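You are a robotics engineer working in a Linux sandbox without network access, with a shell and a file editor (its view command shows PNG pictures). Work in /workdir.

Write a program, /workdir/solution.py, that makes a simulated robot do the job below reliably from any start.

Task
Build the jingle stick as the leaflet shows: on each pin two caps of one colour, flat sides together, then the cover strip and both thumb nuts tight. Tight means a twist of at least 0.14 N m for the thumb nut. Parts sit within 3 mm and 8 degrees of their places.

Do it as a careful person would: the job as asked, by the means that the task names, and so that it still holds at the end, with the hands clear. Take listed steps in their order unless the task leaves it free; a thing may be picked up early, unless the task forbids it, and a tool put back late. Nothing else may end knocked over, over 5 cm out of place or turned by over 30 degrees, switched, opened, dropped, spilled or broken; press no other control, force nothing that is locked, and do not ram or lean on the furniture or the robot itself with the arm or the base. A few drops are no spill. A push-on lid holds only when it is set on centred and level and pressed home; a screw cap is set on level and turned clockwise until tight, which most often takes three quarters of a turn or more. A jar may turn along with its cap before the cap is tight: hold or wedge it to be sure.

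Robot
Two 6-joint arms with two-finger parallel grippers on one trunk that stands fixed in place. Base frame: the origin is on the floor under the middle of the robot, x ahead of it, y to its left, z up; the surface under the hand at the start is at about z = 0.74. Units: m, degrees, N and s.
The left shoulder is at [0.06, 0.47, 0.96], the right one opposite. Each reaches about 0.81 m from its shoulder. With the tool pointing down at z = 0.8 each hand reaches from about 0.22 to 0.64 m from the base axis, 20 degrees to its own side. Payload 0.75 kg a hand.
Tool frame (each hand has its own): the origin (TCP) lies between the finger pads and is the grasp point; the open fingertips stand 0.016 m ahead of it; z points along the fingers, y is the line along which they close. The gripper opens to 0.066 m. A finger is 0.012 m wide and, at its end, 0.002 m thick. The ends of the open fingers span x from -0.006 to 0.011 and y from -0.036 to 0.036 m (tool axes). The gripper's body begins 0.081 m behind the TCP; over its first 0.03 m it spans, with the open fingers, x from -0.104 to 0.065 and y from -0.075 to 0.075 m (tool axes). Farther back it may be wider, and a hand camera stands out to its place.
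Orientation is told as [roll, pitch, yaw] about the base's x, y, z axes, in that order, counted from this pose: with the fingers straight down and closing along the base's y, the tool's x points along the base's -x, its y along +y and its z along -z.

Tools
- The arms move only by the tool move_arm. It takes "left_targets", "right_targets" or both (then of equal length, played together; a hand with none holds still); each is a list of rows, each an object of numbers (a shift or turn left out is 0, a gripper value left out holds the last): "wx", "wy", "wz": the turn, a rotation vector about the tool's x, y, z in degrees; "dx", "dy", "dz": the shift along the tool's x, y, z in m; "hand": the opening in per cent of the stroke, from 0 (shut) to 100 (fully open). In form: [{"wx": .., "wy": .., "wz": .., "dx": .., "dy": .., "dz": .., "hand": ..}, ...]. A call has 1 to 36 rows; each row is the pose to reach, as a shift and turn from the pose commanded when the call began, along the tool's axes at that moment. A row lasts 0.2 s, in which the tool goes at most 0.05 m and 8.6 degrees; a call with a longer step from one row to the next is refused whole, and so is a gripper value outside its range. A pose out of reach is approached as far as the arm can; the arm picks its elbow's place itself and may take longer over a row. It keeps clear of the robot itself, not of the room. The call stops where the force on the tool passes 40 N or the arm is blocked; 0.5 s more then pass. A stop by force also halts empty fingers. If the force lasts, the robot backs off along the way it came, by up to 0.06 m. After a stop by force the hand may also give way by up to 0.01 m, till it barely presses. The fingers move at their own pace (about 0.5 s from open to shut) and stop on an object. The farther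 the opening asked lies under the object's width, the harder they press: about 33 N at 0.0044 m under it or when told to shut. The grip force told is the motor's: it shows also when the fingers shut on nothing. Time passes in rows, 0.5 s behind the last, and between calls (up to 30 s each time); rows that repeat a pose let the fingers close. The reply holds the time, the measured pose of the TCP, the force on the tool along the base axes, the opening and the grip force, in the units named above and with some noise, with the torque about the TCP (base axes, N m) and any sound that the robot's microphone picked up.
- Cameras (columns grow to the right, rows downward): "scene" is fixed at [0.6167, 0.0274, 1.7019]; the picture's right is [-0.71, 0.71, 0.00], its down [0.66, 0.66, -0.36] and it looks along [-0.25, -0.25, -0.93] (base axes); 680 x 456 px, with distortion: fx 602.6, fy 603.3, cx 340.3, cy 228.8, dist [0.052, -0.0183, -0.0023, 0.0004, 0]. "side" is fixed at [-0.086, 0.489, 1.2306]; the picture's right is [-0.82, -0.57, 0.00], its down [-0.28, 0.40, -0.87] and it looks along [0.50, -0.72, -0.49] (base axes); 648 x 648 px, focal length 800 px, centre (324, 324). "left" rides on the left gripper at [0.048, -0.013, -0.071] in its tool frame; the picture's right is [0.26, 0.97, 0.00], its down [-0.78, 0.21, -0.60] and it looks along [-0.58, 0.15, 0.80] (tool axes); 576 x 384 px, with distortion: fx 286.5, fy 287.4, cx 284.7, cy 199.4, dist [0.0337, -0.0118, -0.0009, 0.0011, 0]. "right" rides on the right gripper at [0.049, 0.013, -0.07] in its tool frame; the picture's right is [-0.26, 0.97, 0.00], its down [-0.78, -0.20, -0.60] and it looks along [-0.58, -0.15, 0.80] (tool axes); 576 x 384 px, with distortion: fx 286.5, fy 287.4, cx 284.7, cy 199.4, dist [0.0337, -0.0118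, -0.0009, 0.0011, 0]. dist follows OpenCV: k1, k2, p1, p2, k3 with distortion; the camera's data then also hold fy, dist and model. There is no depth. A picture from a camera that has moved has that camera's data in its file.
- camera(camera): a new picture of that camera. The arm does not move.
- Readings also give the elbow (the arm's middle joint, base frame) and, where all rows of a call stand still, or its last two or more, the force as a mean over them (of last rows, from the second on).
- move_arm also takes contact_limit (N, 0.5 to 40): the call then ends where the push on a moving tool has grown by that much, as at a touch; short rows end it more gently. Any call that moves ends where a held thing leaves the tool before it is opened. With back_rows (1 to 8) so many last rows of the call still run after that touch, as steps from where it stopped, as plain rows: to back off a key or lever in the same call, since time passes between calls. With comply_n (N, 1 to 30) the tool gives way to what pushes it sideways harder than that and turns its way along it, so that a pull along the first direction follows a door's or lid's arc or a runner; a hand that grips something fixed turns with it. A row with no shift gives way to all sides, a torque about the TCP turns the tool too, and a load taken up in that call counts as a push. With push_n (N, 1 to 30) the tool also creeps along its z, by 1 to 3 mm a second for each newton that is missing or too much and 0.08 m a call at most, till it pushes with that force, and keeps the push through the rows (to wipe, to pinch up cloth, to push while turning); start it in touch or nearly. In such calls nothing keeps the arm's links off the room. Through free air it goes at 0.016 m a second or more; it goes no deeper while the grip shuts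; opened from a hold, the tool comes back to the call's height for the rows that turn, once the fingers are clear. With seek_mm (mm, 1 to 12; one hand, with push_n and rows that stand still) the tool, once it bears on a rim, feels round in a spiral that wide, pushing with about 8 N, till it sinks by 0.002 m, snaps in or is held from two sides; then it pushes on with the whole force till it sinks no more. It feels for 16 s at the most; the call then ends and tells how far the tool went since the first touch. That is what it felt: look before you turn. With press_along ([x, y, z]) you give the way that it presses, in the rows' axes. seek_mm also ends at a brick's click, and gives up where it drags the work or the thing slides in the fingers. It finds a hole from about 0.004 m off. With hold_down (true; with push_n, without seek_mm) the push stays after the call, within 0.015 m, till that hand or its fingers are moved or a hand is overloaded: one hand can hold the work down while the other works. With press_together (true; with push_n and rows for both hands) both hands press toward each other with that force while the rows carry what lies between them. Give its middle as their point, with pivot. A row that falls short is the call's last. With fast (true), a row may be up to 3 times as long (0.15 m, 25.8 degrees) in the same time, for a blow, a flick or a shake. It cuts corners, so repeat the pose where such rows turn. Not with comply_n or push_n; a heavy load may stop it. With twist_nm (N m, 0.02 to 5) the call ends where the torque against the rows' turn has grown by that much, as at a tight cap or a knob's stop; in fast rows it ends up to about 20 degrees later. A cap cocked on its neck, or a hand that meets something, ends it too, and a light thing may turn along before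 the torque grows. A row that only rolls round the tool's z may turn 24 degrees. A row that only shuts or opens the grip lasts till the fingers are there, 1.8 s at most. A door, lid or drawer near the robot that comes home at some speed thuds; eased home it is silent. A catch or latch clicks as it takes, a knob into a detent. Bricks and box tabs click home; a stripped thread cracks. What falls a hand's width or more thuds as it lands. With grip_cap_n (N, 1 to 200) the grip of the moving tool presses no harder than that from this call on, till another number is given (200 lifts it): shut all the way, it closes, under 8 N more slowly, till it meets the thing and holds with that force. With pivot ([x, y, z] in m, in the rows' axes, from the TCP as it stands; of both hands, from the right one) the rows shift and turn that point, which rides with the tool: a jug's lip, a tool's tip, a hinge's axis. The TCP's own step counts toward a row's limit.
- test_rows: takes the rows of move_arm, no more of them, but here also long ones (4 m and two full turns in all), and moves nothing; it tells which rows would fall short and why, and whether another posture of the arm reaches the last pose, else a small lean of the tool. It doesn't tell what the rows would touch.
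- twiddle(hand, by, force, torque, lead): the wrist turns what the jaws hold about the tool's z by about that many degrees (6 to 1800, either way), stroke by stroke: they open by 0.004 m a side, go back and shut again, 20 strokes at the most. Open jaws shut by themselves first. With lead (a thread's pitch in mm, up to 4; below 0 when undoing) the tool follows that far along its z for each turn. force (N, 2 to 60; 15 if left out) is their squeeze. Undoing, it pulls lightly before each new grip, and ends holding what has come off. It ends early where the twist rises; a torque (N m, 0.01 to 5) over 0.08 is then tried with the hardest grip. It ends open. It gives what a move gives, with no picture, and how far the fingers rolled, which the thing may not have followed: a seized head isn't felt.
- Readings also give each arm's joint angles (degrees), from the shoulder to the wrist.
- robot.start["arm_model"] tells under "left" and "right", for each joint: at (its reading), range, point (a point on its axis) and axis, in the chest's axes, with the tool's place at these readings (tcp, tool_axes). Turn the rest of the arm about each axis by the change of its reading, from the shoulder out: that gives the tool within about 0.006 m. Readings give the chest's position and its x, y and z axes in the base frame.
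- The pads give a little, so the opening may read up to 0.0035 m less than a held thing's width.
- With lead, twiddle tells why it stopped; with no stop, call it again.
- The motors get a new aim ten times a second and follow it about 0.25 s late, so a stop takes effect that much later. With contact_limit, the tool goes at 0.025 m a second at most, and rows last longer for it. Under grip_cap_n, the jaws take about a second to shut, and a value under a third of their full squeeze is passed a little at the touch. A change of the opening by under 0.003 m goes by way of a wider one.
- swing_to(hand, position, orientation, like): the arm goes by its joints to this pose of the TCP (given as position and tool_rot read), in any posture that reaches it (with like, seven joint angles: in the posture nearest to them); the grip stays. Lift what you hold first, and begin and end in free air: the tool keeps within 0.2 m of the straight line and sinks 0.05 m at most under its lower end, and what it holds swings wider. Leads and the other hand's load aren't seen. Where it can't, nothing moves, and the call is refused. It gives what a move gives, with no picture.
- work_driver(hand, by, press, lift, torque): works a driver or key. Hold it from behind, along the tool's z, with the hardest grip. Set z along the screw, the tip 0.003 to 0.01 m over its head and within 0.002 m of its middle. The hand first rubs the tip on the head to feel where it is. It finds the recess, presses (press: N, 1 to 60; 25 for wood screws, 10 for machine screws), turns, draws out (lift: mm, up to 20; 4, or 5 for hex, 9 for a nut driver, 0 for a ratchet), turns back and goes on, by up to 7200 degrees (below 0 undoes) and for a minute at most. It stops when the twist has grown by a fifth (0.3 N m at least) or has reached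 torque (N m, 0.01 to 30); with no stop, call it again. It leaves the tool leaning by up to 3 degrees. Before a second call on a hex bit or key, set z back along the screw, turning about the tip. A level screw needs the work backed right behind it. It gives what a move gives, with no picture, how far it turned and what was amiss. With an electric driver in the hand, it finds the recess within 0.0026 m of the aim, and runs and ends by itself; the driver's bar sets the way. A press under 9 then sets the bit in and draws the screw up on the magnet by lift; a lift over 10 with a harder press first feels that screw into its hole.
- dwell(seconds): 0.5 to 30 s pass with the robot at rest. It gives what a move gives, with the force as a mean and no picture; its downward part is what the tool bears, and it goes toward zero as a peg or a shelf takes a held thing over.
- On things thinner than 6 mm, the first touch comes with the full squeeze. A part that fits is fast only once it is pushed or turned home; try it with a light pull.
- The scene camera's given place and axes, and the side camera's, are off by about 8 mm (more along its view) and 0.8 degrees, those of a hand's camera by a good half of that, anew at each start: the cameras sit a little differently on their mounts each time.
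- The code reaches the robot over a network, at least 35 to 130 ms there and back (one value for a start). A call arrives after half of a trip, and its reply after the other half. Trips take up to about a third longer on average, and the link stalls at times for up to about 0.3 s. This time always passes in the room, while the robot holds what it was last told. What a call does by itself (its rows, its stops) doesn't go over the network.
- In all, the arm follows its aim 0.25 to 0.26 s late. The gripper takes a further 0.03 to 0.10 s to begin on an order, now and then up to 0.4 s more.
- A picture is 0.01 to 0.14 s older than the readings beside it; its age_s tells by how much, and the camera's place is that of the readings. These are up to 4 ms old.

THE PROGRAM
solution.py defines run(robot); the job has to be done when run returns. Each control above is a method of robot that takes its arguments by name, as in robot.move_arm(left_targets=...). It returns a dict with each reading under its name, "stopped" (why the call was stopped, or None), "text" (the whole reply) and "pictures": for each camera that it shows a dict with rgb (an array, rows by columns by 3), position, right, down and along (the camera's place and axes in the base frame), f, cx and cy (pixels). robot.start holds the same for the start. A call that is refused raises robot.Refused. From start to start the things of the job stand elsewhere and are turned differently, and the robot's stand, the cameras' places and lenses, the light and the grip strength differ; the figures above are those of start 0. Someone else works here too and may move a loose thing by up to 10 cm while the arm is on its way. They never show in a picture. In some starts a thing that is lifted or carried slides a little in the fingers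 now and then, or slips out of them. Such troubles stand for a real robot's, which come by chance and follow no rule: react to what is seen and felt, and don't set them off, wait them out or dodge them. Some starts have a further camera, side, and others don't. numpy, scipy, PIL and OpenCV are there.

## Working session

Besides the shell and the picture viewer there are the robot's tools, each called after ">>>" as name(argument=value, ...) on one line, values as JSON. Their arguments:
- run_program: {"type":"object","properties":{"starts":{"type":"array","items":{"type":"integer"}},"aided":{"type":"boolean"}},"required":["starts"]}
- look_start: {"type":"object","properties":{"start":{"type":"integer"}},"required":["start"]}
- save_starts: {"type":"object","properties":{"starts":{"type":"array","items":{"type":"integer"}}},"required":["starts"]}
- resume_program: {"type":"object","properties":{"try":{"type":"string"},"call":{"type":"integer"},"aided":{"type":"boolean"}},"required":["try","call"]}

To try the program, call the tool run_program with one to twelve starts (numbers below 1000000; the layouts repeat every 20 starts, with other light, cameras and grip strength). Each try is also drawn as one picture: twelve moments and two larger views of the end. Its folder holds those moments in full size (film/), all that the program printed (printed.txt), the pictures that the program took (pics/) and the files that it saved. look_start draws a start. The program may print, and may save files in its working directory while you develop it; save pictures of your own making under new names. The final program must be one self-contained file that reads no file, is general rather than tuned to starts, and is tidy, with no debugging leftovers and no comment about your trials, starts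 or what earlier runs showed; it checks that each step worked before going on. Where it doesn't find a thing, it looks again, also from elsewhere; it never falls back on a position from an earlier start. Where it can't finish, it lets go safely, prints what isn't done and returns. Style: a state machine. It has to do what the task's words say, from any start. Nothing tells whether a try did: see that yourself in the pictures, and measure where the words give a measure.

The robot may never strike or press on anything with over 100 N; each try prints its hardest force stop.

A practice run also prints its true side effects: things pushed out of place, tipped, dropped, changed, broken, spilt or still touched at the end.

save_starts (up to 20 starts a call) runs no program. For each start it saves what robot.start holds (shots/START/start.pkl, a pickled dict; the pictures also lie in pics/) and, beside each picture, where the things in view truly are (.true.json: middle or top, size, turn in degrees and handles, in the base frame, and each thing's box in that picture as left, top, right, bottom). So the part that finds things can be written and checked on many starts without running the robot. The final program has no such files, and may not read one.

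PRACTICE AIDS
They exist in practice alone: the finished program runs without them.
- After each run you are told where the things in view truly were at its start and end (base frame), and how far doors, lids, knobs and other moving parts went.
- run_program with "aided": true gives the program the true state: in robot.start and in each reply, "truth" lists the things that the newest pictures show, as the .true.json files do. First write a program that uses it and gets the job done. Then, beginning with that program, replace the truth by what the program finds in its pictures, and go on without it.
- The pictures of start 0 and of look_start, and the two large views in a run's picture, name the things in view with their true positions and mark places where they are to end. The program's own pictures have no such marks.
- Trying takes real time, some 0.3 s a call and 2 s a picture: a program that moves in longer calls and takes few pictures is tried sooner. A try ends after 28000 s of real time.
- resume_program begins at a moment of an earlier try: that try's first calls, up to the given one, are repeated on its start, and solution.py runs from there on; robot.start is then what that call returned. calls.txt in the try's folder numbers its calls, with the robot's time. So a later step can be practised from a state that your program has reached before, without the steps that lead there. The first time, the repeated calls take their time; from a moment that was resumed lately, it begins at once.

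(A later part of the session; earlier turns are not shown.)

```bash
cd /workdir && r=$(ls -d runs/* | tail -1); echo $r; cut -c1-300 $r/trace.txt | sed "s/\['time: [0-9.]*'\]//"
```

```text
runs/014_start3
225 == _x3 the thumb nut at the head
232 [([0.385, -0.043, 0.772], -96.0), ([0.403, 0.121, 0.792], 151.0)] 0.0199
233 press [4.35 -4.32 -4.92] [-6.90 6.90 23.4] [0.24 0.48 0] 
235 rolled 79.2 [4.63 -11.1 -5.23] [-9.30 6.20 30.8] [0.23 0.35 0.43] 0.0185  [([0.363, -0.047, 0.772], -108.0), ([0.414, 0.11, 0.792], 92.0)]
237 rolled 159.3 [9.98 -4.39 -4.94] [-7 6.90 23.9] [0.06 0.47 0.20] 0.0170  [([0.364, -0.048, 0.772], -108.0), ([0.416, 0.109, 0.792], 17.0)]
239 rolled 169.2 [11.2 -3.87 -5.25] [-7.50 8.40 27.1] [0.21 0.48 0.25] 0.0168  [([0.364, -0.048, 0.772], -108.0), ([0.416, 0.108, 0.792], 9.0)]
241 rolled 179.5 [13.0 -3.47 -5.25] [-8.30 9.50 26.6] [0.01 0.41 0.18] 0.0166  [([0.364, -0.048, 0.772], -109.0), ([0.417, 0.108, 0.792], 0.0)]
243 rolled 189.2 [14.1 -3.17 -5.44] [-6.30 7.40 25.1] [0.15 0.70 0.37] 0.0166  [([0.364, -0.048, 0.772], -109.0), ([0.417, 0.108, 0.792], -7.0)]
245 rolled 198.8 [15.1 -3.97 -5.04] [-5.10 6.50 27.7] [0.19 0.82 0.61] 0.0172  [([0.364, -0.049, 0.772], -109.0), ([0.417, 0.108, 0.792], -19.0)]
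247 rolled 208.5 [15.0 -5.47 -4.74] [-3.20 2.40 32.7] [0.7700 0.7600 0.8500] 0.0190  [([0.364, -0.049, 0.772], -109.0), ([0.416, 0.108, 0.792], -37.0)]
249 rolled 219.0 [16.5 -6.85 -4.46] [-3.80 2.40 25.7] [0.49 0.65 0.53] 0.0191  [([0.364, -0.049, 0.772], -109.0), ([0.417, 0.108, 0.792], -53.0)]
251 rolled 228.8 [17.3 -7.64 -4.26] [-3.30 2.30 24.7] [0.45 0.59 0.56] 0.0191  [([0.364, -0.049, 0.772], -109.0), ([0.417, 0.108, 0.792], -63.0)]
253 rolled 239.1 [18.0 -8.23 -4.07] [-2.10 2.90 26.3] [0.52 0.50 0.65] 0.0193  [([0.365, -0.049, 0.772], -109.0), ([0.417, 0.107, 0.792], -75.0)]
255 rolled 248.8 [18.6 -9.43 -4.17] [-2.80 2.60 27.3] [0.45 0.52 0.53] 0.0192  [([0.365, -0.049, 0.772], -109.0), ([0.417, 0.107, 0.792], -85.0)]
257 rolled 258.9 [19.3 -10.4 -4.48] [-2.70 2.40 26.7] [0.36 0.37 0.51] 0.0192  [([0.365, -0.049, 0.772], -109.0), ([0.418, 0.107, 0.792], -96.0)]
259 rolled 269.3 [19.9 -11.2 -4.58] [-2.70 2.60 28.5] [0.31 0.30 0.37] 0.0191  [([0.365, -0.049, 0.772], -109.0), ([0.418, 0.107, 0.792], -106.0)]
261 rolled 279.8 [20.9 -12.2 -4.59] [-1.20 1.60 26.2] [0.16 0.16 0.16] 0.0188  [([0.365, -0.049, 0.772], -109.0), ([0.418, 0.107, 0.792], -112.0)]
263 rolled 289.3 [20.7 -13.5 -4.69] [-3 2.90 25.8] [-0.15 0.04 0.32] 0.0182  [([0.365, -0.049, 0.772], -109.0), ([0.418, 0.107, 0.791], -120.0)]
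265 rolled 299.5 [20.6 -14.5 -4.59] [-1.90 1.20 28.3] [-0.01 0.12 0.32] 0.0182  [([0.365, -0.049, 0.772], -109.0), ([0.418, 0.107, 0.791], -130.0)]
267 rolled 309.1 [20.0 -15.5 -4.89] [-2 1.70 26.8] [0.14 0.18 0.41] 0.0182  [([0.365, -0.049, 0.772], -109.0), ([0.418, 0.107, 0.791], -140.0)]
269 rolled 314.0 [20.0 -16.3 -5.31] [-0.10 -0.90 30] [0.10 0.19 0.38] 0.0182  [([0.365, -0.049, 0.772], -109.0), ([0.418, 0.107, 0.791], -145.0)]
269 == finish the thumb nut at the head
```

```bash
cd /workdir; wc -l src/*.py dev/*.py; cat dev/build.sh; ls runs
```

```text
   219 src/10_base.py
   193 src/20_view.py
   231 src/30_arm.py
   148 src/35_fit.py
   199 src/40_calib.py
   152 src/50_world.py
   314 src/60_job.py
    12 dev/an1.py
    16 dev/an10.py
    27 dev/an11.py
    19 dev/an12.py
    21 dev/an13.py
    22 dev/an2.py
     9 dev/an3.py
    30 dev/an4.py
    28 dev/an5.py
    46 dev/an6.py
    16 dev/an7.py
    13 dev/an8.py
    23 dev/an9.py
    35 dev/base0.py
    15 dev/cam.py
    36 dev/feat.py
    59 dev/fing.py
    25 dev/job_noise.py
    33 dev/job_survey.py
    31 dev/kin.py
    53 dev/load.py
    16 dev/mont.py
    20 dev/plot.py
    57 dev/rec.py
    33 dev/replay.py
    14 dev/t1.py
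    11 dev/t2.py
     5 dev/t3.py
    21 dev/x_nut.py
    31 dev/x_strip.py
  2233 total
#!/bin/sh
# usage: dev/build.sh [RUN CALL [STATE] [extra.py]] -> dev build with recorder (and resume)
cd /workdir
cat src/*.py $4 dev/rec.py > solution.py
[ -n "$1" ] && sed -i "s/^_RESUME = None/_RESUME = ('$1', $2, '$3')/" solution.py
python3 -m py_compile solution.py && echo built
002_start1
003_start17
003_start18
003_start4
004_start18
005_start18
006_start0
006_start3
006_start6
007_start3
008_start3
009_start3
010_start3
011_start3
012_start3
013_start3
014_start3
```

```bash
cd /workdir; cat src/10_base.py src/20_view.py
```

```text
import cv2
import numpy as np
from scipy import ndimage
from scipy.spatial.transform import Rotation

MM = 0.001
UP = np.array([0.0, 0.0, 1.0])
HAND_DOWN = np.diag([-1.0, 1.0, -1.0])
SIDES = ("left", "right")


# ----------------------------------------------------------------------------------------------------------------------
# Geometry and least squares
# ----------------------------------------------------------------------------------------------------------------------

def unit(v):
    v = np.asarray(v, float)
    return v / np.maximum(np.linalg.norm(v, axis=-1, keepdims=True), 1e-12)


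def length(v):
    return float(np.linalg.norm(v))


def turn(vector):
    """The rotation matrix of a rotation vector (radians)."""
    return cv2.Rodrigues(np.asarray(vector, float))[0]


def turn_of(matrix):
    return Rotation.from_matrix(matrix).as_rotvec()


def yawed(angle):
    return turn([0.0, 0.0, angle])


def heading(angle):
    return np.array([np.cos(angle), np.sin(angle), 0.0])


def wrapped(angle):
    return (angle + np.pi) % (2 * np.pi) - np.pi


def angle_between(a, b):
    return float(np.arccos(np.clip(unit(a) @ unit(b), -1, 1)))


def nearest_rotation(matrix):
    u, _, vt = np.linalg.svd(matrix)
    return u @ vt


def frame_along(axis):
    """A rotation whose z axis is the given one."""
    z = unit(axis)
    x = unit(np.cross([0.0, 1.0, 0.0] if abs(z[1]) < 0.9 else [1.0, 0.0, 0.0], z))
    return np.column_stack([x, np.cross(z, x), z])


def tool_attitude(yaw, tilt=0.0):
    """Tool axes with the fingers down, leaning by tilt so that their tips point along the heading yaw."""
    return yawed(yaw) @ turn([0.0, -tilt, 0.0]) @ HAND_DOWN


class Pose:
    """A place and the axes of a thing."""

    def __init__(self, p, R=None):
        self.p = np.array(p, float)
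        self.R = np.eye(3) if R is None else np.array(R, float)

    def __matmul__(self, other):
        return Pose(self.p + self.R @ other.p, self.R @ other.R)

    def inverse(self):
        return Pose(-self.R.T @ self.p, self.R.T)

    def at(self, local):
        return np.asarray(local, float) @ self.R.T + self.p

    def local(self, points):
        return (np.asarray(points, float) - self.p) @ self.R

    def shifted(self, shift):
        return Pose(self.p + shift, self.R)

    def nudged(self, step):
        """The pose after a shift step[:3] and a turn step[3:], both along the outer frame's axes."""
        return Pose(self.p + step[:3], turn(step[3:]) @ self.R)

    def toward(self, other, share):
        return Pose(self.p + share * (other.p - self.p), self.R @ turn(share * turn_of(self.R.T @ other.R)))

    @property
    def yaw(self):
        return float(np.arctan2(self.R[1, 0], self.R[0, 0]))

    @property
    def lean(self):
        """How far the z axis is from the vertical, whichever way up."""
        return float(np.arccos(min(1.0, abs(self.R[2, 2]))))


def solve(residuals, start, sigma, rounds=4, centre=None, outlier=2.0):
    """Robust least squares with a Gaussian prior; residuals are in units of their noise. Gives x and its covariance."""
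    x = np.array(start, float)
    sigma = np.asarray(sigma, float)
    centre = np.zeros_like(x) if centre is None else centre
    free = np.flatnonzero(sigma > 0)
    covariance = np.zeros((len(x), len(x)))
    for _ in range(rounds):
        r = residuals(x)
        jacobian = np.empty((len(r), len(free)))
        for column, k in enumerate(free):
            probe = x.copy()
            probe[k] += 1e-6
            jacobian[:, column] = (residuals(probe) - r) * 1e6 * sigma[k]
        weighted = jacobian / (1 + (r / outlier) ** 2)[:, None]
        inverse = np.linalg.inv(weighted.T @ jacobian + np.eye(len(free)))
        x[free] -= sigma[free] * (inverse @ (weighted.T @ r + (x - centre)[free] / sigma[free]))
        covariance[np.ix_(free, free)] = inverse * np.outer(sigma[free], sigma[free])
    return x, covariance


# ----------------------------------------------------------------------------------------------------------------------
# Kinematics
# ----------------------------------------------------------------------------------------------------------------------

class Chain:
    """One arm's joints, as the readings describe them."""

    def __init__(self, start, side):
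        model = start["arm_model"][side]
        chest = Pose(start["chest position"], nearest_rotation(np.array(start["chest axes"], float).T))
        self.used = [i for i, axis in enumerate(model["axis"]) if length(axis) > 0.5]
        self.zero = np.radians(model["at"])[self.used]
        self.limits = np.radians(model["range"])[self.used]
        self.points = chest.at(np.array(model["point"])[self.used])
        self.axes = unit(np.array(model["axis"])[self.used] @ chest.R.T)
        self.tool = chest @ Pose(model["tcp"], nearest_rotation(np.array(model["tool_axes"], float).T))
        self.shoulder = self.points[1]
        self.cross = np.array([np.cross(np.eye(3), axis) for axis in self.axes])

    def many(self, q):
        """Tool places, tool axes and Jacobians for an array of joint angles."""
        R = np.tile(np.eye(3), (len(q), 1, 1))
        t = np.zeros((len(q), 3))
        axes, points = [], []
        for i, K in enumerate(self.cross):
            axes.append(R @ self.axes[i])
            points.append(R @ self.points[i] + t)
            a = (q[:, i] - self.zero[i])[:, None, None]
            R = R @ (np.eye(3) + np.sin(a) * K + (1 - np.cos(a)) * (K @ K))
            t = points[-1] - R @ self.points[i]
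        p = R @ self.tool.p + t
        axes, points = np.stack(axes, 1), np.stack(points, 1)
        jacobian = np.concatenate([np.cross(axes, p[:, None] - points), axes], 2).transpose(0, 2, 1)
        return p, R @ self.tool.R, jacobian

    def pose(self, q):
        p, R, _ = self.many(q[None])
        return Pose(p[0], R[0])

    def joints(self, pose, near, model=None):
        """The joint angles next to near that give the pose, and whether it is reached."""
        q = near.copy()
        for _ in range(40):
            p, R, jacobian = (model or self.many)(q[None])
            error = np.r_[pose.p - p[0], 0.3 * turn_of(pose.R @ R[0].T)]
            if length(error) < 2e-6:
                break
            J = jacobian[0] * np.array([1, 1, 1, 0.3, 0.3, 0.3])[:, None]
            step = np.linalg.solve(J.T @ J + (1e-7 + 0.02 * error @ error) * np.eye(6), J.T @ error)
            q += step * min(1.0, 0.5 / np.abs(step).max())
        return q, length(error) < 1e-4


def read_pose(reading, side):
    R = Rotation.from_euler("xyz", reading[side + "_tool_rot"], degrees=True).as_matrix() @ HAND_DOWN
    return Pose(reading[side + "_position"], R)


class Lens:
    """A camera's projection, with distortion."""

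    def __init__(self, picture):
        self.f = np.array([picture["f"], picture.get("fy", picture["f"])], float)
        self.c = np.array([picture["cx"], picture["cy"]], float)
        self.dist = np.array(picture.get("dist", np.zeros(5)), float)

    def pixels(self, points):
        xy = np.clip(points[..., :2] / np.maximum(points[..., 2:], 1e-3), -1.7, 1.7)
        x, y = xy[..., 0], xy[..., 1]
        k1, k2, p1, p2, k3 = self.dist
        r = x * x + y * y
        gain = 1 + r * (k1 + r * (k2 + r * k3))
        bent = [x * gain + 2 * p1 * x * y + p2 * (r + 2 * x * x), y * gain + p1 * (r + 2 * y * y) + 2 * p2 * x * y]
        return np.stack(bent, -1) * self.f + self.c

    def rays(self, uv):
        uv = np.asarray(uv, float)
        K = np.array([[self.f[0], 0, self.c[0]], [0, self.f[1], self.c[1]], [0, 0, 1]])
        xy = cv2.undistortPoints(uv.reshape(-1, 1, 2), K, self.dist).reshape(uv.shape)
        return np.concatenate([xy, np.ones(uv.shape[:-1] + (1,))], -1)


def camera_pose(picture):
    axes = np.array([picture["right"], picture["down"], picture["along"]], float).T
    return Pose(picture["position"], nearest_rotation(axes))


def sample(image, uv):
    """The image's values at an array (rows by columns by 2) of pixel places."""
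    uv = uv.astype(np.float32)
    return cv2.remap(image, uv[..., 0], uv[..., 1], cv2.INTER_LINEAR, borderMode=cv2.BORDER_REPLICATE)


# ----------------------------------------------------------------------------------------------------------------------
# The things of the job (sizes in m; heights of parts from their own underside)
# ----------------------------------------------------------------------------------------------------------------------

TABLE_Z = 0.74
MAT_Z = TABLE_Z + 0.009
BOARD_HALF = np.array([0.36, 0.15])
PEDESTAL = 0.008
PLATFORM_X, PLATFORM_TOP = 0.185, 0.83

COLOURS = ("blue", "yellow", "green", "red")
PIN_X = dict(zip(COLOURS, (-0.066, -0.022, 0.022, 0.066)))
STUD_X = (-0.108, 0.108)
PADDLE_TOP, POST_TOP, PIN_TOP, STUD_TOP = 0.013, 0.030, 0.035, 0.045
HEAD_HALF, HEAD_END, NECK, HANDLE_END = 0.0206, -0.126, 0.129, 0.240
DOT_RADIUS = 0.0077

CAP_HEIGHT, CAP_RIM, CAP_FLAT, CAP_HOLE = 0.006, 0.016, 0.013, 0.003
STRIP_HALF, STRIP_HEIGHT, STUD_HOLE, PIN_HOLE = np.array([0.1238, 0.0109]), 0.0065, 0.0029, 0.0022
NUT_RADIUS, NUT_HEIGHT, NUT_HOLE = 0.010, 0.0095, 0.0028

TIP_Z = 0.016
STROKE = 0.066


# ----------------------------------------------------------------------------------------------------------------------
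# Pictures
# ----------------------------------------------------------------------------------------------------------------------

def ramp(value, low, high):
    return np.clip((value - low) / (high - low), 0, 1)


# How much a pixel looks like a material, from its log colour ratios u (red to green) and v (blue to green) beside the mat's.
MATERIALS = {
    "red": lambda u, v: ramp(u + 1.2 * np.minimum(v, 0), 0.15, 0.5),
    "green": lambda u, v: ramp(-u, 0.05, 0.35) * ramp(-v + 0.1 * u, 0.0, 0.12),
    "blue": lambda u, v: ramp(v, 0.08, 0.3) * ramp(-u, -0.1, 0.05),
    "yellow": lambda u, v: ramp(-v - 1.1 * u, 0.1, 0.45) * ramp(u, -0.1, 0.0),
    "brass": lambda u, v: ramp(-v - 1.1 * u, 0.08, 0.3) * ramp(u, -0.1, 0.0),
    "wood": lambda u, v: ramp(u - v, 0.2, 0.42) * ramp(-v - 1.1 * u, 0.3, 0.15) * ramp(u + v, 0.45, 0.3),
    "mat": lambda u, v: ramp(np.hypot(u, v), 0.11, 0.05),
}


def mat_colour(rgb):
    """The colour cast of the grey mat: the commonest near-neutral colour of middling brightness."""
    logs = np.log(cv2.GaussianBlur(rgb.astype(np.float32), (0, 0), 2.0)[::3, ::3].reshape(-1, 3) + 8)
    u, v, level = logs[:, 0] - logs[:, 1], logs[:, 2] - logs[:, 1], logs.mean(1)
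    neutral = (np.abs(u + 0.04) < 0.2) & (np.abs(v + 0.06) < 0.25) & (level > np.log(60))
    if neutral.sum() < 50:
        return np.ones(3)
    counts, us, vs = np.histogram2d(u[neutral], v[neutral], 50, [[-0.3, 0.2], [-0.35, 0.25]])
    counts = ndimage.gaussian_filter(counts, 1.2)
    peaks = (counts == ndimage.maximum_filter(counts, 7)) & (counts > 0.12 * counts.max())
    i, j = np.argwhere(peaks)[0]
    near = neutral & (np.abs(u - us[i]) < 0.035) & (np.abs(v - vs[j]) < 0.045)
    return np.exp([np.median(u[near]), 0.0, np.median(v[near])])


def finger_edges(width):
    """Points on the straight edges of both fingers, the edges' directions and a point inside each, in tool axes."""
    points, along, inside = [], [], []
    for s in (1, -1):
        y = width / 2 / MM
        for d in np.linspace(3, 26, 8):
            points.append([8.07 + 0.21 * d, s * (y + 2.27 + 0.42 * d), 16 - d])
            along.append([0.21, s * 0.42, -1])
            inside.append([4 + 0.21 * d, s * y, 16 - d])
        for x in np.linspace(0.5, 5.5, 5):
            points.append([x, s * y, 16])
            along.append([1, 0, 0])
            inside.append([x, s * (y + 3), 12])
        for d in np.linspace(3, 55, 10):
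            points.append([-1.71 - 0.36 * d, s * (y + 0.1 * d), 16 - d])
            along.append([-0.36, s * 0.1, -1])
            inside.append([0.3 - 0.36 * d, s * (y + 4 + 0.1 * d), 16 - d])
    return np.array(points) * MM, unit(along), np.array(inside) * MM


def finger_outlines(width):
    """For each finger, a polygon in tool axes that covers it as its own hand's camera sees it."""
    shape = np.array([[-30, 8, -62], [-16, 4, -24], [-1.7, 0, 16], [8.1, 0, 16], [8.1, 2.3, 16], [17.5, 21, -29],
                      [22, 33, -34], [22, 60, -36], [-10, 60, -62]]) * MM
    return [(shape + [0, width / 2, 0]) * [1, s, 1] for s in (1, -1)]


class View:
    """A picture with its colours beside the mat's, and the place it was taken from."""

    def __init__(self, picture, cast, arm=None):
        self.lens = Lens(picture)
        self.pose = camera_pose(picture)
        self.rgb = (cv2.GaussianBlur(picture["rgb"].astype(np.float32), (0, 0), 0.7) + 8) / cast.astype(np.float32)
        logs = np.log(self.rgb)
        self.u, self.v = logs[..., 0] - logs[..., 1], logs[..., 2] - logs[..., 1]
        self.bright = self.rgb.mean(-1)
        self.level = np.log(self.bright)
        self.scores = {}
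        self.free = np.ones(self.u.shape, np.float32)
        self.arm = arm
        if arm:
            self.q = arm.chain.joints(self.pose @ arm.nominal_mount.inverse(), arm.q)[0]
            self.width = arm.width
            self.refresh()

    def refresh(self):
        """Takes over the arm's newest calibration."""
        self.tool = self.arm.true_pose(self.q)
        self.pose = self.tool @ self.arm.mount
        self.free[:] = 1
        for outline in finger_outlines(self.width):
            dense = np.concatenate([np.linspace(a, b, 6) for a, b in zip(outline, np.roll(outline, -1, 0))])
            polygon = np.round(self.pixels(self.tool.at(dense))).astype(np.int32)
            cv2.fillPoly(self.free, [polygon], 0)
        self.free[[0, 1, -2, -1]] = 0
        self.free[:, [0, 1, -2, -1]] = 0

    def hide(self, points):
        """Leaves out of later measurements what lies behind a thing."""
        hull = cv2.convexHull(np.round(self.pixels(points)).astype(np.int32))
        cv2.fillPoly(self.free, [hull], 0)

    def score(self, material):
        if material not in self.scores:
            lit = ramp(self.bright, 16, 26)
            self.scores[material] = (MATERIALS[material](self.u, self.v) * lit).astype(np.float32)
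        return self.scores[material]

    def pixels(self, points):
        return self.lens.pixels(self.pose.local(points))

    def on_level(self, uv, z):
        rays = self.lens.rays(uv) @ self.pose.R.T
        return self.pose.p + rays * ((z - self.pose.p[2]) / np.minimum(rays[..., 2:], -1e-3))

    def scale(self, point):
        """Pixels per metre at a point."""
        return self.lens.f[0] / max(self.pose.local(point)[2], 0.01)

    def sees(self, points):
        points = np.atleast_2d(points)
        return (sample(self.free, self.pixels(points)[None])[0] > 0.99) & (self.pose.local(points)[:, 2] > 0.03)

    def normals(self, points, along, inside):
        """Where outline points fall in the picture, and the outline's outward direction there."""
        uv = self.pixels(points)
        tangent = unit(self.pixels(points + 1e-4 * along) - uv)
        normal = tangent[:, ::-1] * [1, -1]
        return uv, normal * np.where(((uv - self.pixels(inside)) * normal).sum(1) < 0, -1, 1)[:, None]

    def edges(self, uv, normal, score, reach, least):
        """How far along each normal the score falls off, and whether it clearly does so. Without a score, the points
        ring a hole, and whatever differs from the colour round it counts as inside."""
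        t = np.arange(-np.ceil(reach) - 4, np.ceil(reach) + 4.1, 0.5)
        places = uv[:, None] + normal[:, None] * t[:, None]
        colours = sample(self.rgb, places)
        if score is None:
            logs = np.log(colours)
            logs -= np.median(logs[:, -5:].reshape(-1, 3), axis=0)
            level = logs.mean(2)
            profile = np.minimum(np.abs(level) + 1.5 * np.linalg.norm(logs - level[..., None], axis=2), 0.7)
        else:
            profile = sample(score, places)
        rows = np.arange(len(uv))[:, None]
        fall = profile[:, 4:-12] - profile[:, 12:-4]
        k = (fall * (1 - 0.4 * (t[8:-8] / (reach + 0.5)) ** 2)).argmax(1)[:, None] + 8
        found = fall[rows, k - 8][:, 0] > least
        window = colours[rows, k + np.arange(-6, 7)]
        change, beyond = window[:, :3].mean(1) - window[:, -3:].mean(1), unit(window[:, -3:].mean(1))
        change -= 0.7 * (change * beyond).sum(1, keepdims=True) * beyond
        slope = np.maximum(((window[:, :-2] - window[:, 2:]) * change[:, None]).sum(2), 0)
        weight = np.maximum(slope - 0.5 * slope.max(1, keepdims=True), 0) + 1e-9
        offset = t[k[:, 0]] + weight @ np.arange(-2.5, 2.6, 0.5) / weight.sum(1)
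        found &= sample(self.free, places)[rows, k + np.array([-4, 0, 6])].min(1) > 0.99
        return offset, found

    def blobs(self, material, level=0.5):
        """Patches of a material: outline, outlines of their holes."""
        mask = (self.score(material) > level).astype(np.uint8)
        mask = cv2.morphologyEx(mask, cv2.MORPH_OPEN, np.ones((2, 2), np.uint8), anchor=(0, 0))
        mask = np.roll(mask, (1, 1), (0, 1))
        outlines, tree = cv2.findContours(mask, cv2.RETR_CCOMP, cv2.CHAIN_APPROX_NONE)
        for i, outline in enumerate(outlines):
            if tree[0, i, 3] < 0 and len(outline) >= 12:
                yield outline, [hole for j, hole in enumerate(outlines) if tree[0, j, 3] == i]

    def around(self, outline, image, gap=4.0):
        """The image's values on a ring just outside an outline."""
        points = outline[:, 0].astype(float)
        return sample(image, (points + gap * unit(points - points.mean(0)))[None])[0]
```

```bash
cd /workdir; cat src/30_arm.py src/35_fit.py
```

```text
# ----------------------------------------------------------------------------------------------------------------------
# The arms
# ----------------------------------------------------------------------------------------------------------------------

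class Setback(Exception):
    """A step did not work; the state machine looks again and decides how to go on."""


class Arm:
    """One arm: where it truly is, and moves that allow for the friction of its joints."""

    # Spread of the calibration: joint offsets, sag under the arm's weight, shift of the base, camera mount.
    SPREAD = np.r_[0.02, 0.015, 0.015, 0.05, 0.05, 0.05, 0, 0.02, 0.02, 0.02, 0.03, 0, [0.006] * 3,
                   [0.005] * 3, [0.005] * 3]
    BAND = np.radians([0.27, 0.8, 0.5, 0.1, 0.15, 0.15])
    LEAST_ELBOW, WRIST_REACH = np.radians(25), 0.6

    def __init__(self, robot, side):
        self.robot, self.side = robot, side
        self.sign = 1 if side == "left" else -1
        self.chain = Chain(robot.start, side)
        picture = robot.start["pictures"][side]
        self.nominal_mount = read_pose(robot.start, side).inverse() @ camera_pose(picture)
        self.cast = mat_colour(picture["rgb"])
        self.calibration = np.zeros(len(self.SPREAD))
        self.q = self.chain.zero.copy()
        self.take(robot.start)
        self.aim = self.q.copy()
        self.bias = np.zeros(6)
        self.band = self.BAND.copy()
        self.way = np.zeros(6)

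    def take(self, reply):
        near = np.radians(reply[self.side + "_joint angles"])[self.chain.used]
        self.q = self.chain.joints(read_pose(reply, self.side), near)[0]
        self.width = reply[self.side + "_grip_width"]
        self.force = np.array(reply[self.side + "_contact_force"], float)
        self.torque = np.array(reply[self.side + "_ft_torque"], float)

    # Where the hand truly is

    def true_many(self, q, calibration=None):
        c = self.calibration if calibration is None else calibration
        lever = self.chain.many(q)[2][:, 2]
        p, R, jacobian = self.chain.many(q + c[:6] + c[6:12] * lever)
        return p + c[12:15], R, jacobian

    def true_pose(self, q):
        p, R, _ = self.true_many(q[None])
        return Pose(p[0], R[0])

    @property
    def tool(self):
        return self.true_pose(self.q)

    @property
    def mount(self):
        return self.nominal_mount.nudged(self.calibration[15:])

    def bearing(self, point):
        """The heading from the shoulder to a point."""
        return float(np.arctan2(*(point - self.chain.shoulder)[1::-1]))

    def slack(self, pose):
        """How much farther out than this the wrist could go."""
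        return self.WRIST_REACH - length(pose.at([0, 0, -0.2]) - self.chain.shoulder)

    def posture(self, pose):
        """Joint angles, elbow up, that truly give the pose with room to spare; None if there are none."""
        if not 0 < self.slack(pose) < 0.4:
            return None
        bearing = self.bearing(pose.at([0, 0, -0.2]))
        guess = np.radians([0.0, 25.0, 75.0, 0.0, 80.0, 0.0])
        guess[0] = bearing * np.sign(self.chain.axes[0, 2])
        spin = wrapped(np.arctan2(-pose.R[0, 1], pose.R[1, 1]) - bearing)
        guess[5] = spin * np.sign(self.chain.axes[5, 2])
        q, reached = self.chain.joints(pose, guess, self.true_many)
        low, high = self.chain.limits.T + np.radians([[4], [-4]])
        fits = (q > low).all() and (q < high).all() and q[2] > self.LEAST_ELBOW and q[4] > np.radians(15)
        return q if reached and fits else None

    # Moving

    def aim_for(self, q, goal, aim):
        """The command that takes joints resting at q to goal: beyond the goal by the friction's dead band."""
        moving = np.abs(goal - q) > np.radians([0.02, 0.02, 0.03, 0.06, 0.05, 0.08])
        way = np.where(moving, np.sign(goal - q), 0)
        return np.where(moving, goal + self.bias + way * self.band, aim), way

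    def follow(self, path, grip=None, learn=True, **options):
        """Takes the joints through a list of angles, one row each."""
        reply = None
        for first in range(0, len(path), 34):
            start = self.chain.pose(self.aim)
            q, aim, way, rows, last = self.q, self.aim, np.zeros(6), [], start
            for goal in path[first:first + 34]:
                aim, step = self.aim_for(q, goal, aim)
                q, way = np.where(step != 0, goal, q), np.where(step != 0, step, way)
                pose = self.chain.pose(aim)
                parts = int(max(length(pose.p - last.p) / 0.048, length(turn_of(last.R.T @ pose.R)) / 0.147)) + 1
                rows += [self.row(start, last.toward(pose, (k + 1) / parts), grip) for k in range(parts)]
                last = pose
            if len(rows) > 36:
                half = first + 17
                self.follow(path[first:half], grip, learn, **options)
                return self.follow(path[half:], grip, learn, **options)
            reply = self.send(rows, **options)
            if reply["stopped"]:
                self.reset_aim()
                break
            self.aim = aim
            if learn:
                self.learn(way)
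        return reply

    def learn(self, way):
        """Corrects the friction model by where the joints that were driven came to rest."""
        miss = np.clip(self.aim - self.q - self.bias - way * self.band, -0.02, 0.02) * np.abs(way)
        reversed_ = way * self.way < 0
        self.band = np.clip(self.band + 0.12 * reversed_ * way * miss, 0.4 * self.BAND, 1.8 * self.BAND)
        self.bias += 0.8 * miss
        self.way = np.where(way != 0, way, self.way)

    def reset_aim(self):
        self.aim = self.q + self.bias
        self.way = np.zeros(6)

    @staticmethod
    def row(start, pose, grip):
        step = start.inverse() @ pose
        row = dict(zip(("dx", "dy", "dz", "wx", "wy", "wz"), np.r_[step.p, np.degrees(turn_of(step.R))].tolist()))
        if grip is not None:
            row["hand"] = float(np.clip(100 * grip / STROKE, 0, 100))
        return row

    def send(self, rows, **options):
        reply = self.robot.move_arm(**{self.side + "_targets": rows}, **options)
        self.take(reply)
        return reply

    def line_path(self, pose, step):
        start, q, path = self.tool, self.q, []
        rows = int(max(length(pose.p - start.p) / step, length(turn_of(start.R.T @ pose.R)) / min(12 * step, 0.11))) + 1
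        for k in range(rows):
            q, reached = self.chain.joints(start.toward(pose, (k + 1) / rows), q, self.true_many)
            if not reached:
                raise Setback("a move is out of reach")
            path.append(q)
        return path

    def line(self, pose, step=0.01, **options):
        """Goes straight to a true pose, by step metres a row."""
        return self.follow(self.line_path(pose, step), **options)

    def settle(self, pose, within=0.5 * MM, height=1.0 * MM, angle=0.012, tries=6):
        """Creeps up on a true pose until it is met, and tells whether it is."""
        for attempt in range(tries + 1):
            now = self.tool
            miss = pose.p - now.p
            if length(miss[:2]) < within and abs(miss[2]) < height and length(turn_of(pose.R @ now.R.T)) < angle:
                return True
            if attempt < tries:
                self.line(pose, 0.004)
        return False

    def swing_path(self, start, goal):
        """A path by the joints, in steps that a row can take."""
        p, R, _ = self.chain.many(np.linspace(start, goal, 13))
        shift = np.linalg.norm(np.diff(p, axis=0), axis=1).max() * 12
        spin = max(length(turn_of(a.T @ b)) for a, b in zip(R, R[1:])) * 12
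        return list(np.linspace(start, goal, int(max(shift / 0.036, spin / 0.12)) + 2)[1:])

    def travel(self, pose, floor, grip=None):
        """Goes to a true pose by way of the free air above the height floor."""
        goal = self.posture(pose)
        if goal is None:
            raise Setback("a place is out of reach")
        here = self.tool
        near = length((pose.p - here.p)[:2]) < 0.015 and length(turn_of(here.R.T @ pose.R)) < 0.15
        if near:
            return self.line(pose, 0.015, grip=grip)
        up, down = self.riser(here, self.q, floor), self.riser(pose, goal, floor)
        path = up[1:] + self.swing_path(up[-1], down[-1]) + down[-2::-1]
        reply = self.follow(path, grip=grip)
        if reply["stopped"]:
            raise Setback("the arm was stopped on its way: " + str(reply["stopped"]))
        return reply

    def riser(self, pose, q, floor):
        """The joint angles on the way straight up from a pose to the height floor."""
        path = [q]
        rows = int(np.ceil(max(floor - pose.p[2], 0) / 0.02))
        for k in range(rows):
            q, reached = self.chain.joints(pose.shifted(UP * (floor - pose.p[2]) * (k + 1) / rows), q, self.true_many)
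            if not reached:
                break
            path.append(q)
        return path

    def roll(self, angle, pace, **options):
        """Turns the hand about its own axis, clockwise as seen from the wrist, by pace radians a row."""
        turns = np.linspace(0, np.degrees(angle), int(np.ceil(abs(angle) / pace)) + 1)[1:]
        reply = self.send([{"wz": float(degrees)} for degrees in turns], **options)
        if reply["stopped"]:
            self.reset_aim()
        else:
            self.aim[5] += angle * np.sign(self.chain.axes[5] @ self.chain.tool.R[:, 2])
        return reply

    def grip(self, width, **options):
        """Opens or shuts the fingers with the arm at rest."""
        return self.send([self.row(Pose(np.zeros(3)), Pose(np.zeros(3)), width)], **options)

    # Looking

    def look(self):
        return View(self.robot.camera(camera=self.side)["pictures"][self.side], self.cast, self)

    def look_pose(self, target, yaw, tilt, distance):
        """The tool pose from which a point shows in the free part of the picture, ahead of the fingertips."""
        R = tool_attitude(yaw, tilt)
        spot = self.mount.p + distance * unit([-0.3, 0.05 * self.sign, 1.0])
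        return Pose(target - R @ spot, R)

    def park(self):
        place = self.chain.shoulder + [0.29, 0.0, 0.0]
        place[1:] = 0.5 * self.sign, TABLE_Z + 0.27
        if length(self.tool.p - place) > 0.03:
            self.travel(Pose(place, HAND_DOWN), TABLE_Z + 0.16)




# ----------------------------------------------------------------------------------------------------------------------
# Measuring a part: its outline is laid onto the edges in the pictures
# ----------------------------------------------------------------------------------------------------------------------

class Outline:
    """Points of a part's edges, in its own axes, with the picture whose values fall off across them."""

    def __init__(self, points, along, inside, score, rough=0.0, least=0.35):
        self.points, self.along, self.inside = points, along, inside
        self.score, self.least, self.hidden = score, least, False
        self.rough = np.broadcast_to(rough, len(points))


def circle(radius, centre, count):
    """Points of a level circle and its directions there."""
    angles = np.arange(count) * 2 * np.pi / count
    out = np.column_stack([np.cos(angles), np.sin(angles), np.zeros(count)])
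    return centre + radius * out, np.cross(UP, out)


def disc_edge(radius, centre, count, score, least=0.35):
    points, along = circle(radius, centre, count)
    return Outline(points, along, np.tile(centre, (count, 1)), score, least=least)


def round_edge(pose, view, rings, count, score):
    """The silhouette of a round part made of rings (radius, height, roughness)."""
    circles = [circle(radius, UP * z, count) for radius, z, _ in rings]
    points, along = (np.concatenate(part) for part in zip(*circles))
    keep = cv2.convexHull(view.pixels(pose.at(points)).astype(np.float32), returnPoints=False)[:, 0]
    rough = np.repeat([ring[2] for ring in rings], count)
    return Outline(points[keep], along[keep], points[keep] * [0, 0, 1], score, rough[keep])


def slab_edge(pose, view, sides, height, score, pitch=0.004):
    """The silhouette of a slab along sides ((x, y), (x, y)) that run anticlockwise round it."""
    points, along = [], []
    for a, b in np.array(sides):
        count = int(length(b - a) / pitch) + 2
        points.append(np.linspace(a, b, count))
        along.append(np.tile(unit(b - a), (count, 1)))
    points, along = (np.pad(np.concatenate(part), ((0, 0), (0, 1))) for part in (points, along))
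    outward = np.cross(along, UP)
    eye = pose.local(view.pose.p)
    facing = ((eye - points) * outward).sum(1) > 0
    points[:, 2] = np.where(facing == (eye[2] > 0), 0.0, height)
    return Outline(points, along, points - 0.003 * outward, score)


def mirrored(*sides):
    """Sides on the -y flank of a slab, and their twins on the other flank."""
    return list(sides) + [((b[0], -b[1]), (a[0], -a[1])) for a, b in sides]


def cap_outlines(colour):
    """A cap's z axis points out of its flat side."""
    def outlines(pose, view):
        rings = [(0.0152, -CAP_HEIGHT / 2, 0.6 * MM), (0.0133, 0.0018, 0.2 * MM)]
        return [round_edge(pose, view, rings, 63, view.score(colour)),
                disc_edge(CAP_HOLE, UP * 0.0028, 20, -strength(view, colour), 0.15)]
    return outlines


def nut_outlines(pose, view):
    rings = [(NUT_RADIUS, s * NUT_HEIGHT / 2, 0.15 * MM) for s in (1, -1)]
    eye = unit(pose.local(view.pose.p))
    hole = disc_edge(NUT_HOLE, UP * np.sign(eye[2]) * NUT_HEIGHT / 2, 16, None, 0.2)
    hole.hidden = abs(eye[2]) < 0.45
    return [round_edge(pose, view, rings, 40, view.score("brass")), hole]


def strip_outlines(pose, view):
    (x, y), top = STRIP_HALF, STRIP_HEIGHT * (pose.local(view.pose.p)[2] > 0)
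    sides = mirrored(((0.003 - x, -y), (x - 0.003, -y))) + [((s * x, -s * 0.008), (s * x, s * 0.008)) for s in (1, -1)]
    holes = [(at, STUD_HOLE) for at in STUD_X] + [(at, PIN_HOLE) for at in PIN_X.values()]
    return [slab_edge(pose, view, sides, STRIP_HEIGHT, view.score("wood") - view.score("mat"), 0.006),
            *(disc_edge(radius, np.array([at, 0, top]), 12, None, 0.2) for at, radius in holes)]


def paddle_outlines(bare):
    """The paddle's x axis runs from the middle of the pins to the handle. bare names the dots that no cap covers."""
    def outlines(pose, view):
        head = mirrored(((-0.114, -HEAD_HALF), (0.118, -HEAD_HALF))) + [((HEAD_END, 0.009), (HEAD_END, -0.009))]
        handle = mirrored(((0.14, -0.0123), (0.222, -0.0145)), ((0.2335, -0.0125), (0.2385, -0.0065)))
        neck = np.column_stack([np.full(8, NECK), np.linspace(-0.009, 0.009, 8), np.full(8, PADDLE_TOP)])
        red = view.score("red")
        found = [slab_edge(pose, view, head, PADDLE_TOP, (view.score("wood") - view.score("mat")) / 1.5),
                 slab_edge(pose, view, handle, PADDLE_TOP, red),
                 Outline(neck, np.tile([0.0, 1.0, 0.0], (8, 1)), neck + [0.003, 0, 0], red)]
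        return found + [disc_edge(DOT_RADIUS, np.array([PIN_X[colour], 0, PADDLE_TOP]), 20, view.score(colour))
                        for colour in bare]
    return outlines


class Fit:
    """A part's pose as fitted to pictures, with how well each of its outlines was met."""

    def __init__(self, outlines, guess, views, spread, search=0.004, frames=None):
        """spread: how far guess may be off, in its shifts and turns. frames: per view, the frame that guess is in."""
        self.pose = guess
        frames = frames or [Pose(np.zeros(3))] * len(views)
        blurs = len(outlines(frames[0] @ guess, views[0]))
        x, spread = np.zeros(6 + blurs), np.r_[spread, np.full(blurs, 0.45)]
        for reach in [search] + [r for r in (0.008, 0.004, 0.002, 0.0012, 0.001) if r < search or r == 0.001]:
            edges = [self.edges(outlines, frame, view, reach) for frame, view in zip(frames, views)]

            def misses(x):
                pose = guess.nudged(x[:6])
                return [((view.pixels((frame @ pose).at(e["points"])) - e["edge"]) * e["normal"]).sum(1)
                        + x[6:][e["part"]] for frame, view, e in zip(frames, views, edges)]

            def residuals(x):
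                return np.concatenate([(m / e["noise"])[e["found"]] for m, e in zip(misses(x), edges)])

            x, covariance = solve(residuals, x, spread, 3)
            self.pose = guess.nudged(x[:6])
        self.error = np.sqrt(np.diag(covariance))[:6]
        self.cost = float(np.sum((x / np.maximum(spread, 1e-9)) ** 2))
        self.met, self.shown = [], []
        for miss, e in zip(misses(x), edges):
            ratio = np.where(e["found"], np.abs(miss) / e["noise"], 3.0)
            self.cost += float(np.sum(np.minimum(ratio, 3.0)[e["shown"]] ** 2))
            self.met.append(np.bincount(e["part"], (ratio < 2.5) & e["shown"]))
            self.shown.append(np.bincount(e["part"], e["shown"]))
            e["miss"] = miss
        self.sightings = edges

    def edges(self, outlines, frame, view, reach):
        pose = frame @ self.pose
        parts = []
        for index, outline in enumerate(outlines(pose, view)):
            points = pose.at(outline.points)
            scale = view.lens.f[0] / np.maximum(view.pose.local(points)[:, 2], 0.05)
            uv, normal = view.normals(points, outline.along @ pose.R.T, pose.at(outline.inside))
            shown = view.sees(points) & (not outline.hidden)
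            pixels = float(np.clip(reach * np.median(scale[shown] if shown.any() else scale), 1.5, 30))
            offset, found = view.edges(uv, normal, outline.score, pixels, outline.least)
            noise = np.hypot(np.hypot(0.4, outline.rough * scale), (reach > 0.001) * pixels / 6)
            parts.append(dict(points=outline.points, edge=uv + normal * offset[:, None], normal=normal, noise=noise,
                              found=found & shown, shown=shown, part=np.full(len(uv), index)))
        return {key: np.concatenate([part[key] for part in parts]) for key in parts[0]}

    def support(self, part=None):
        """The share of an outline's visible points (or of all) that lie on an edge, in the view where it is least."""
        pick = slice(None) if part is None else slice(part, part + 1)
        return min(met[pick].sum() / max(shown[pick].sum(), 8) for met, shown in zip(self.met, self.shown))
```

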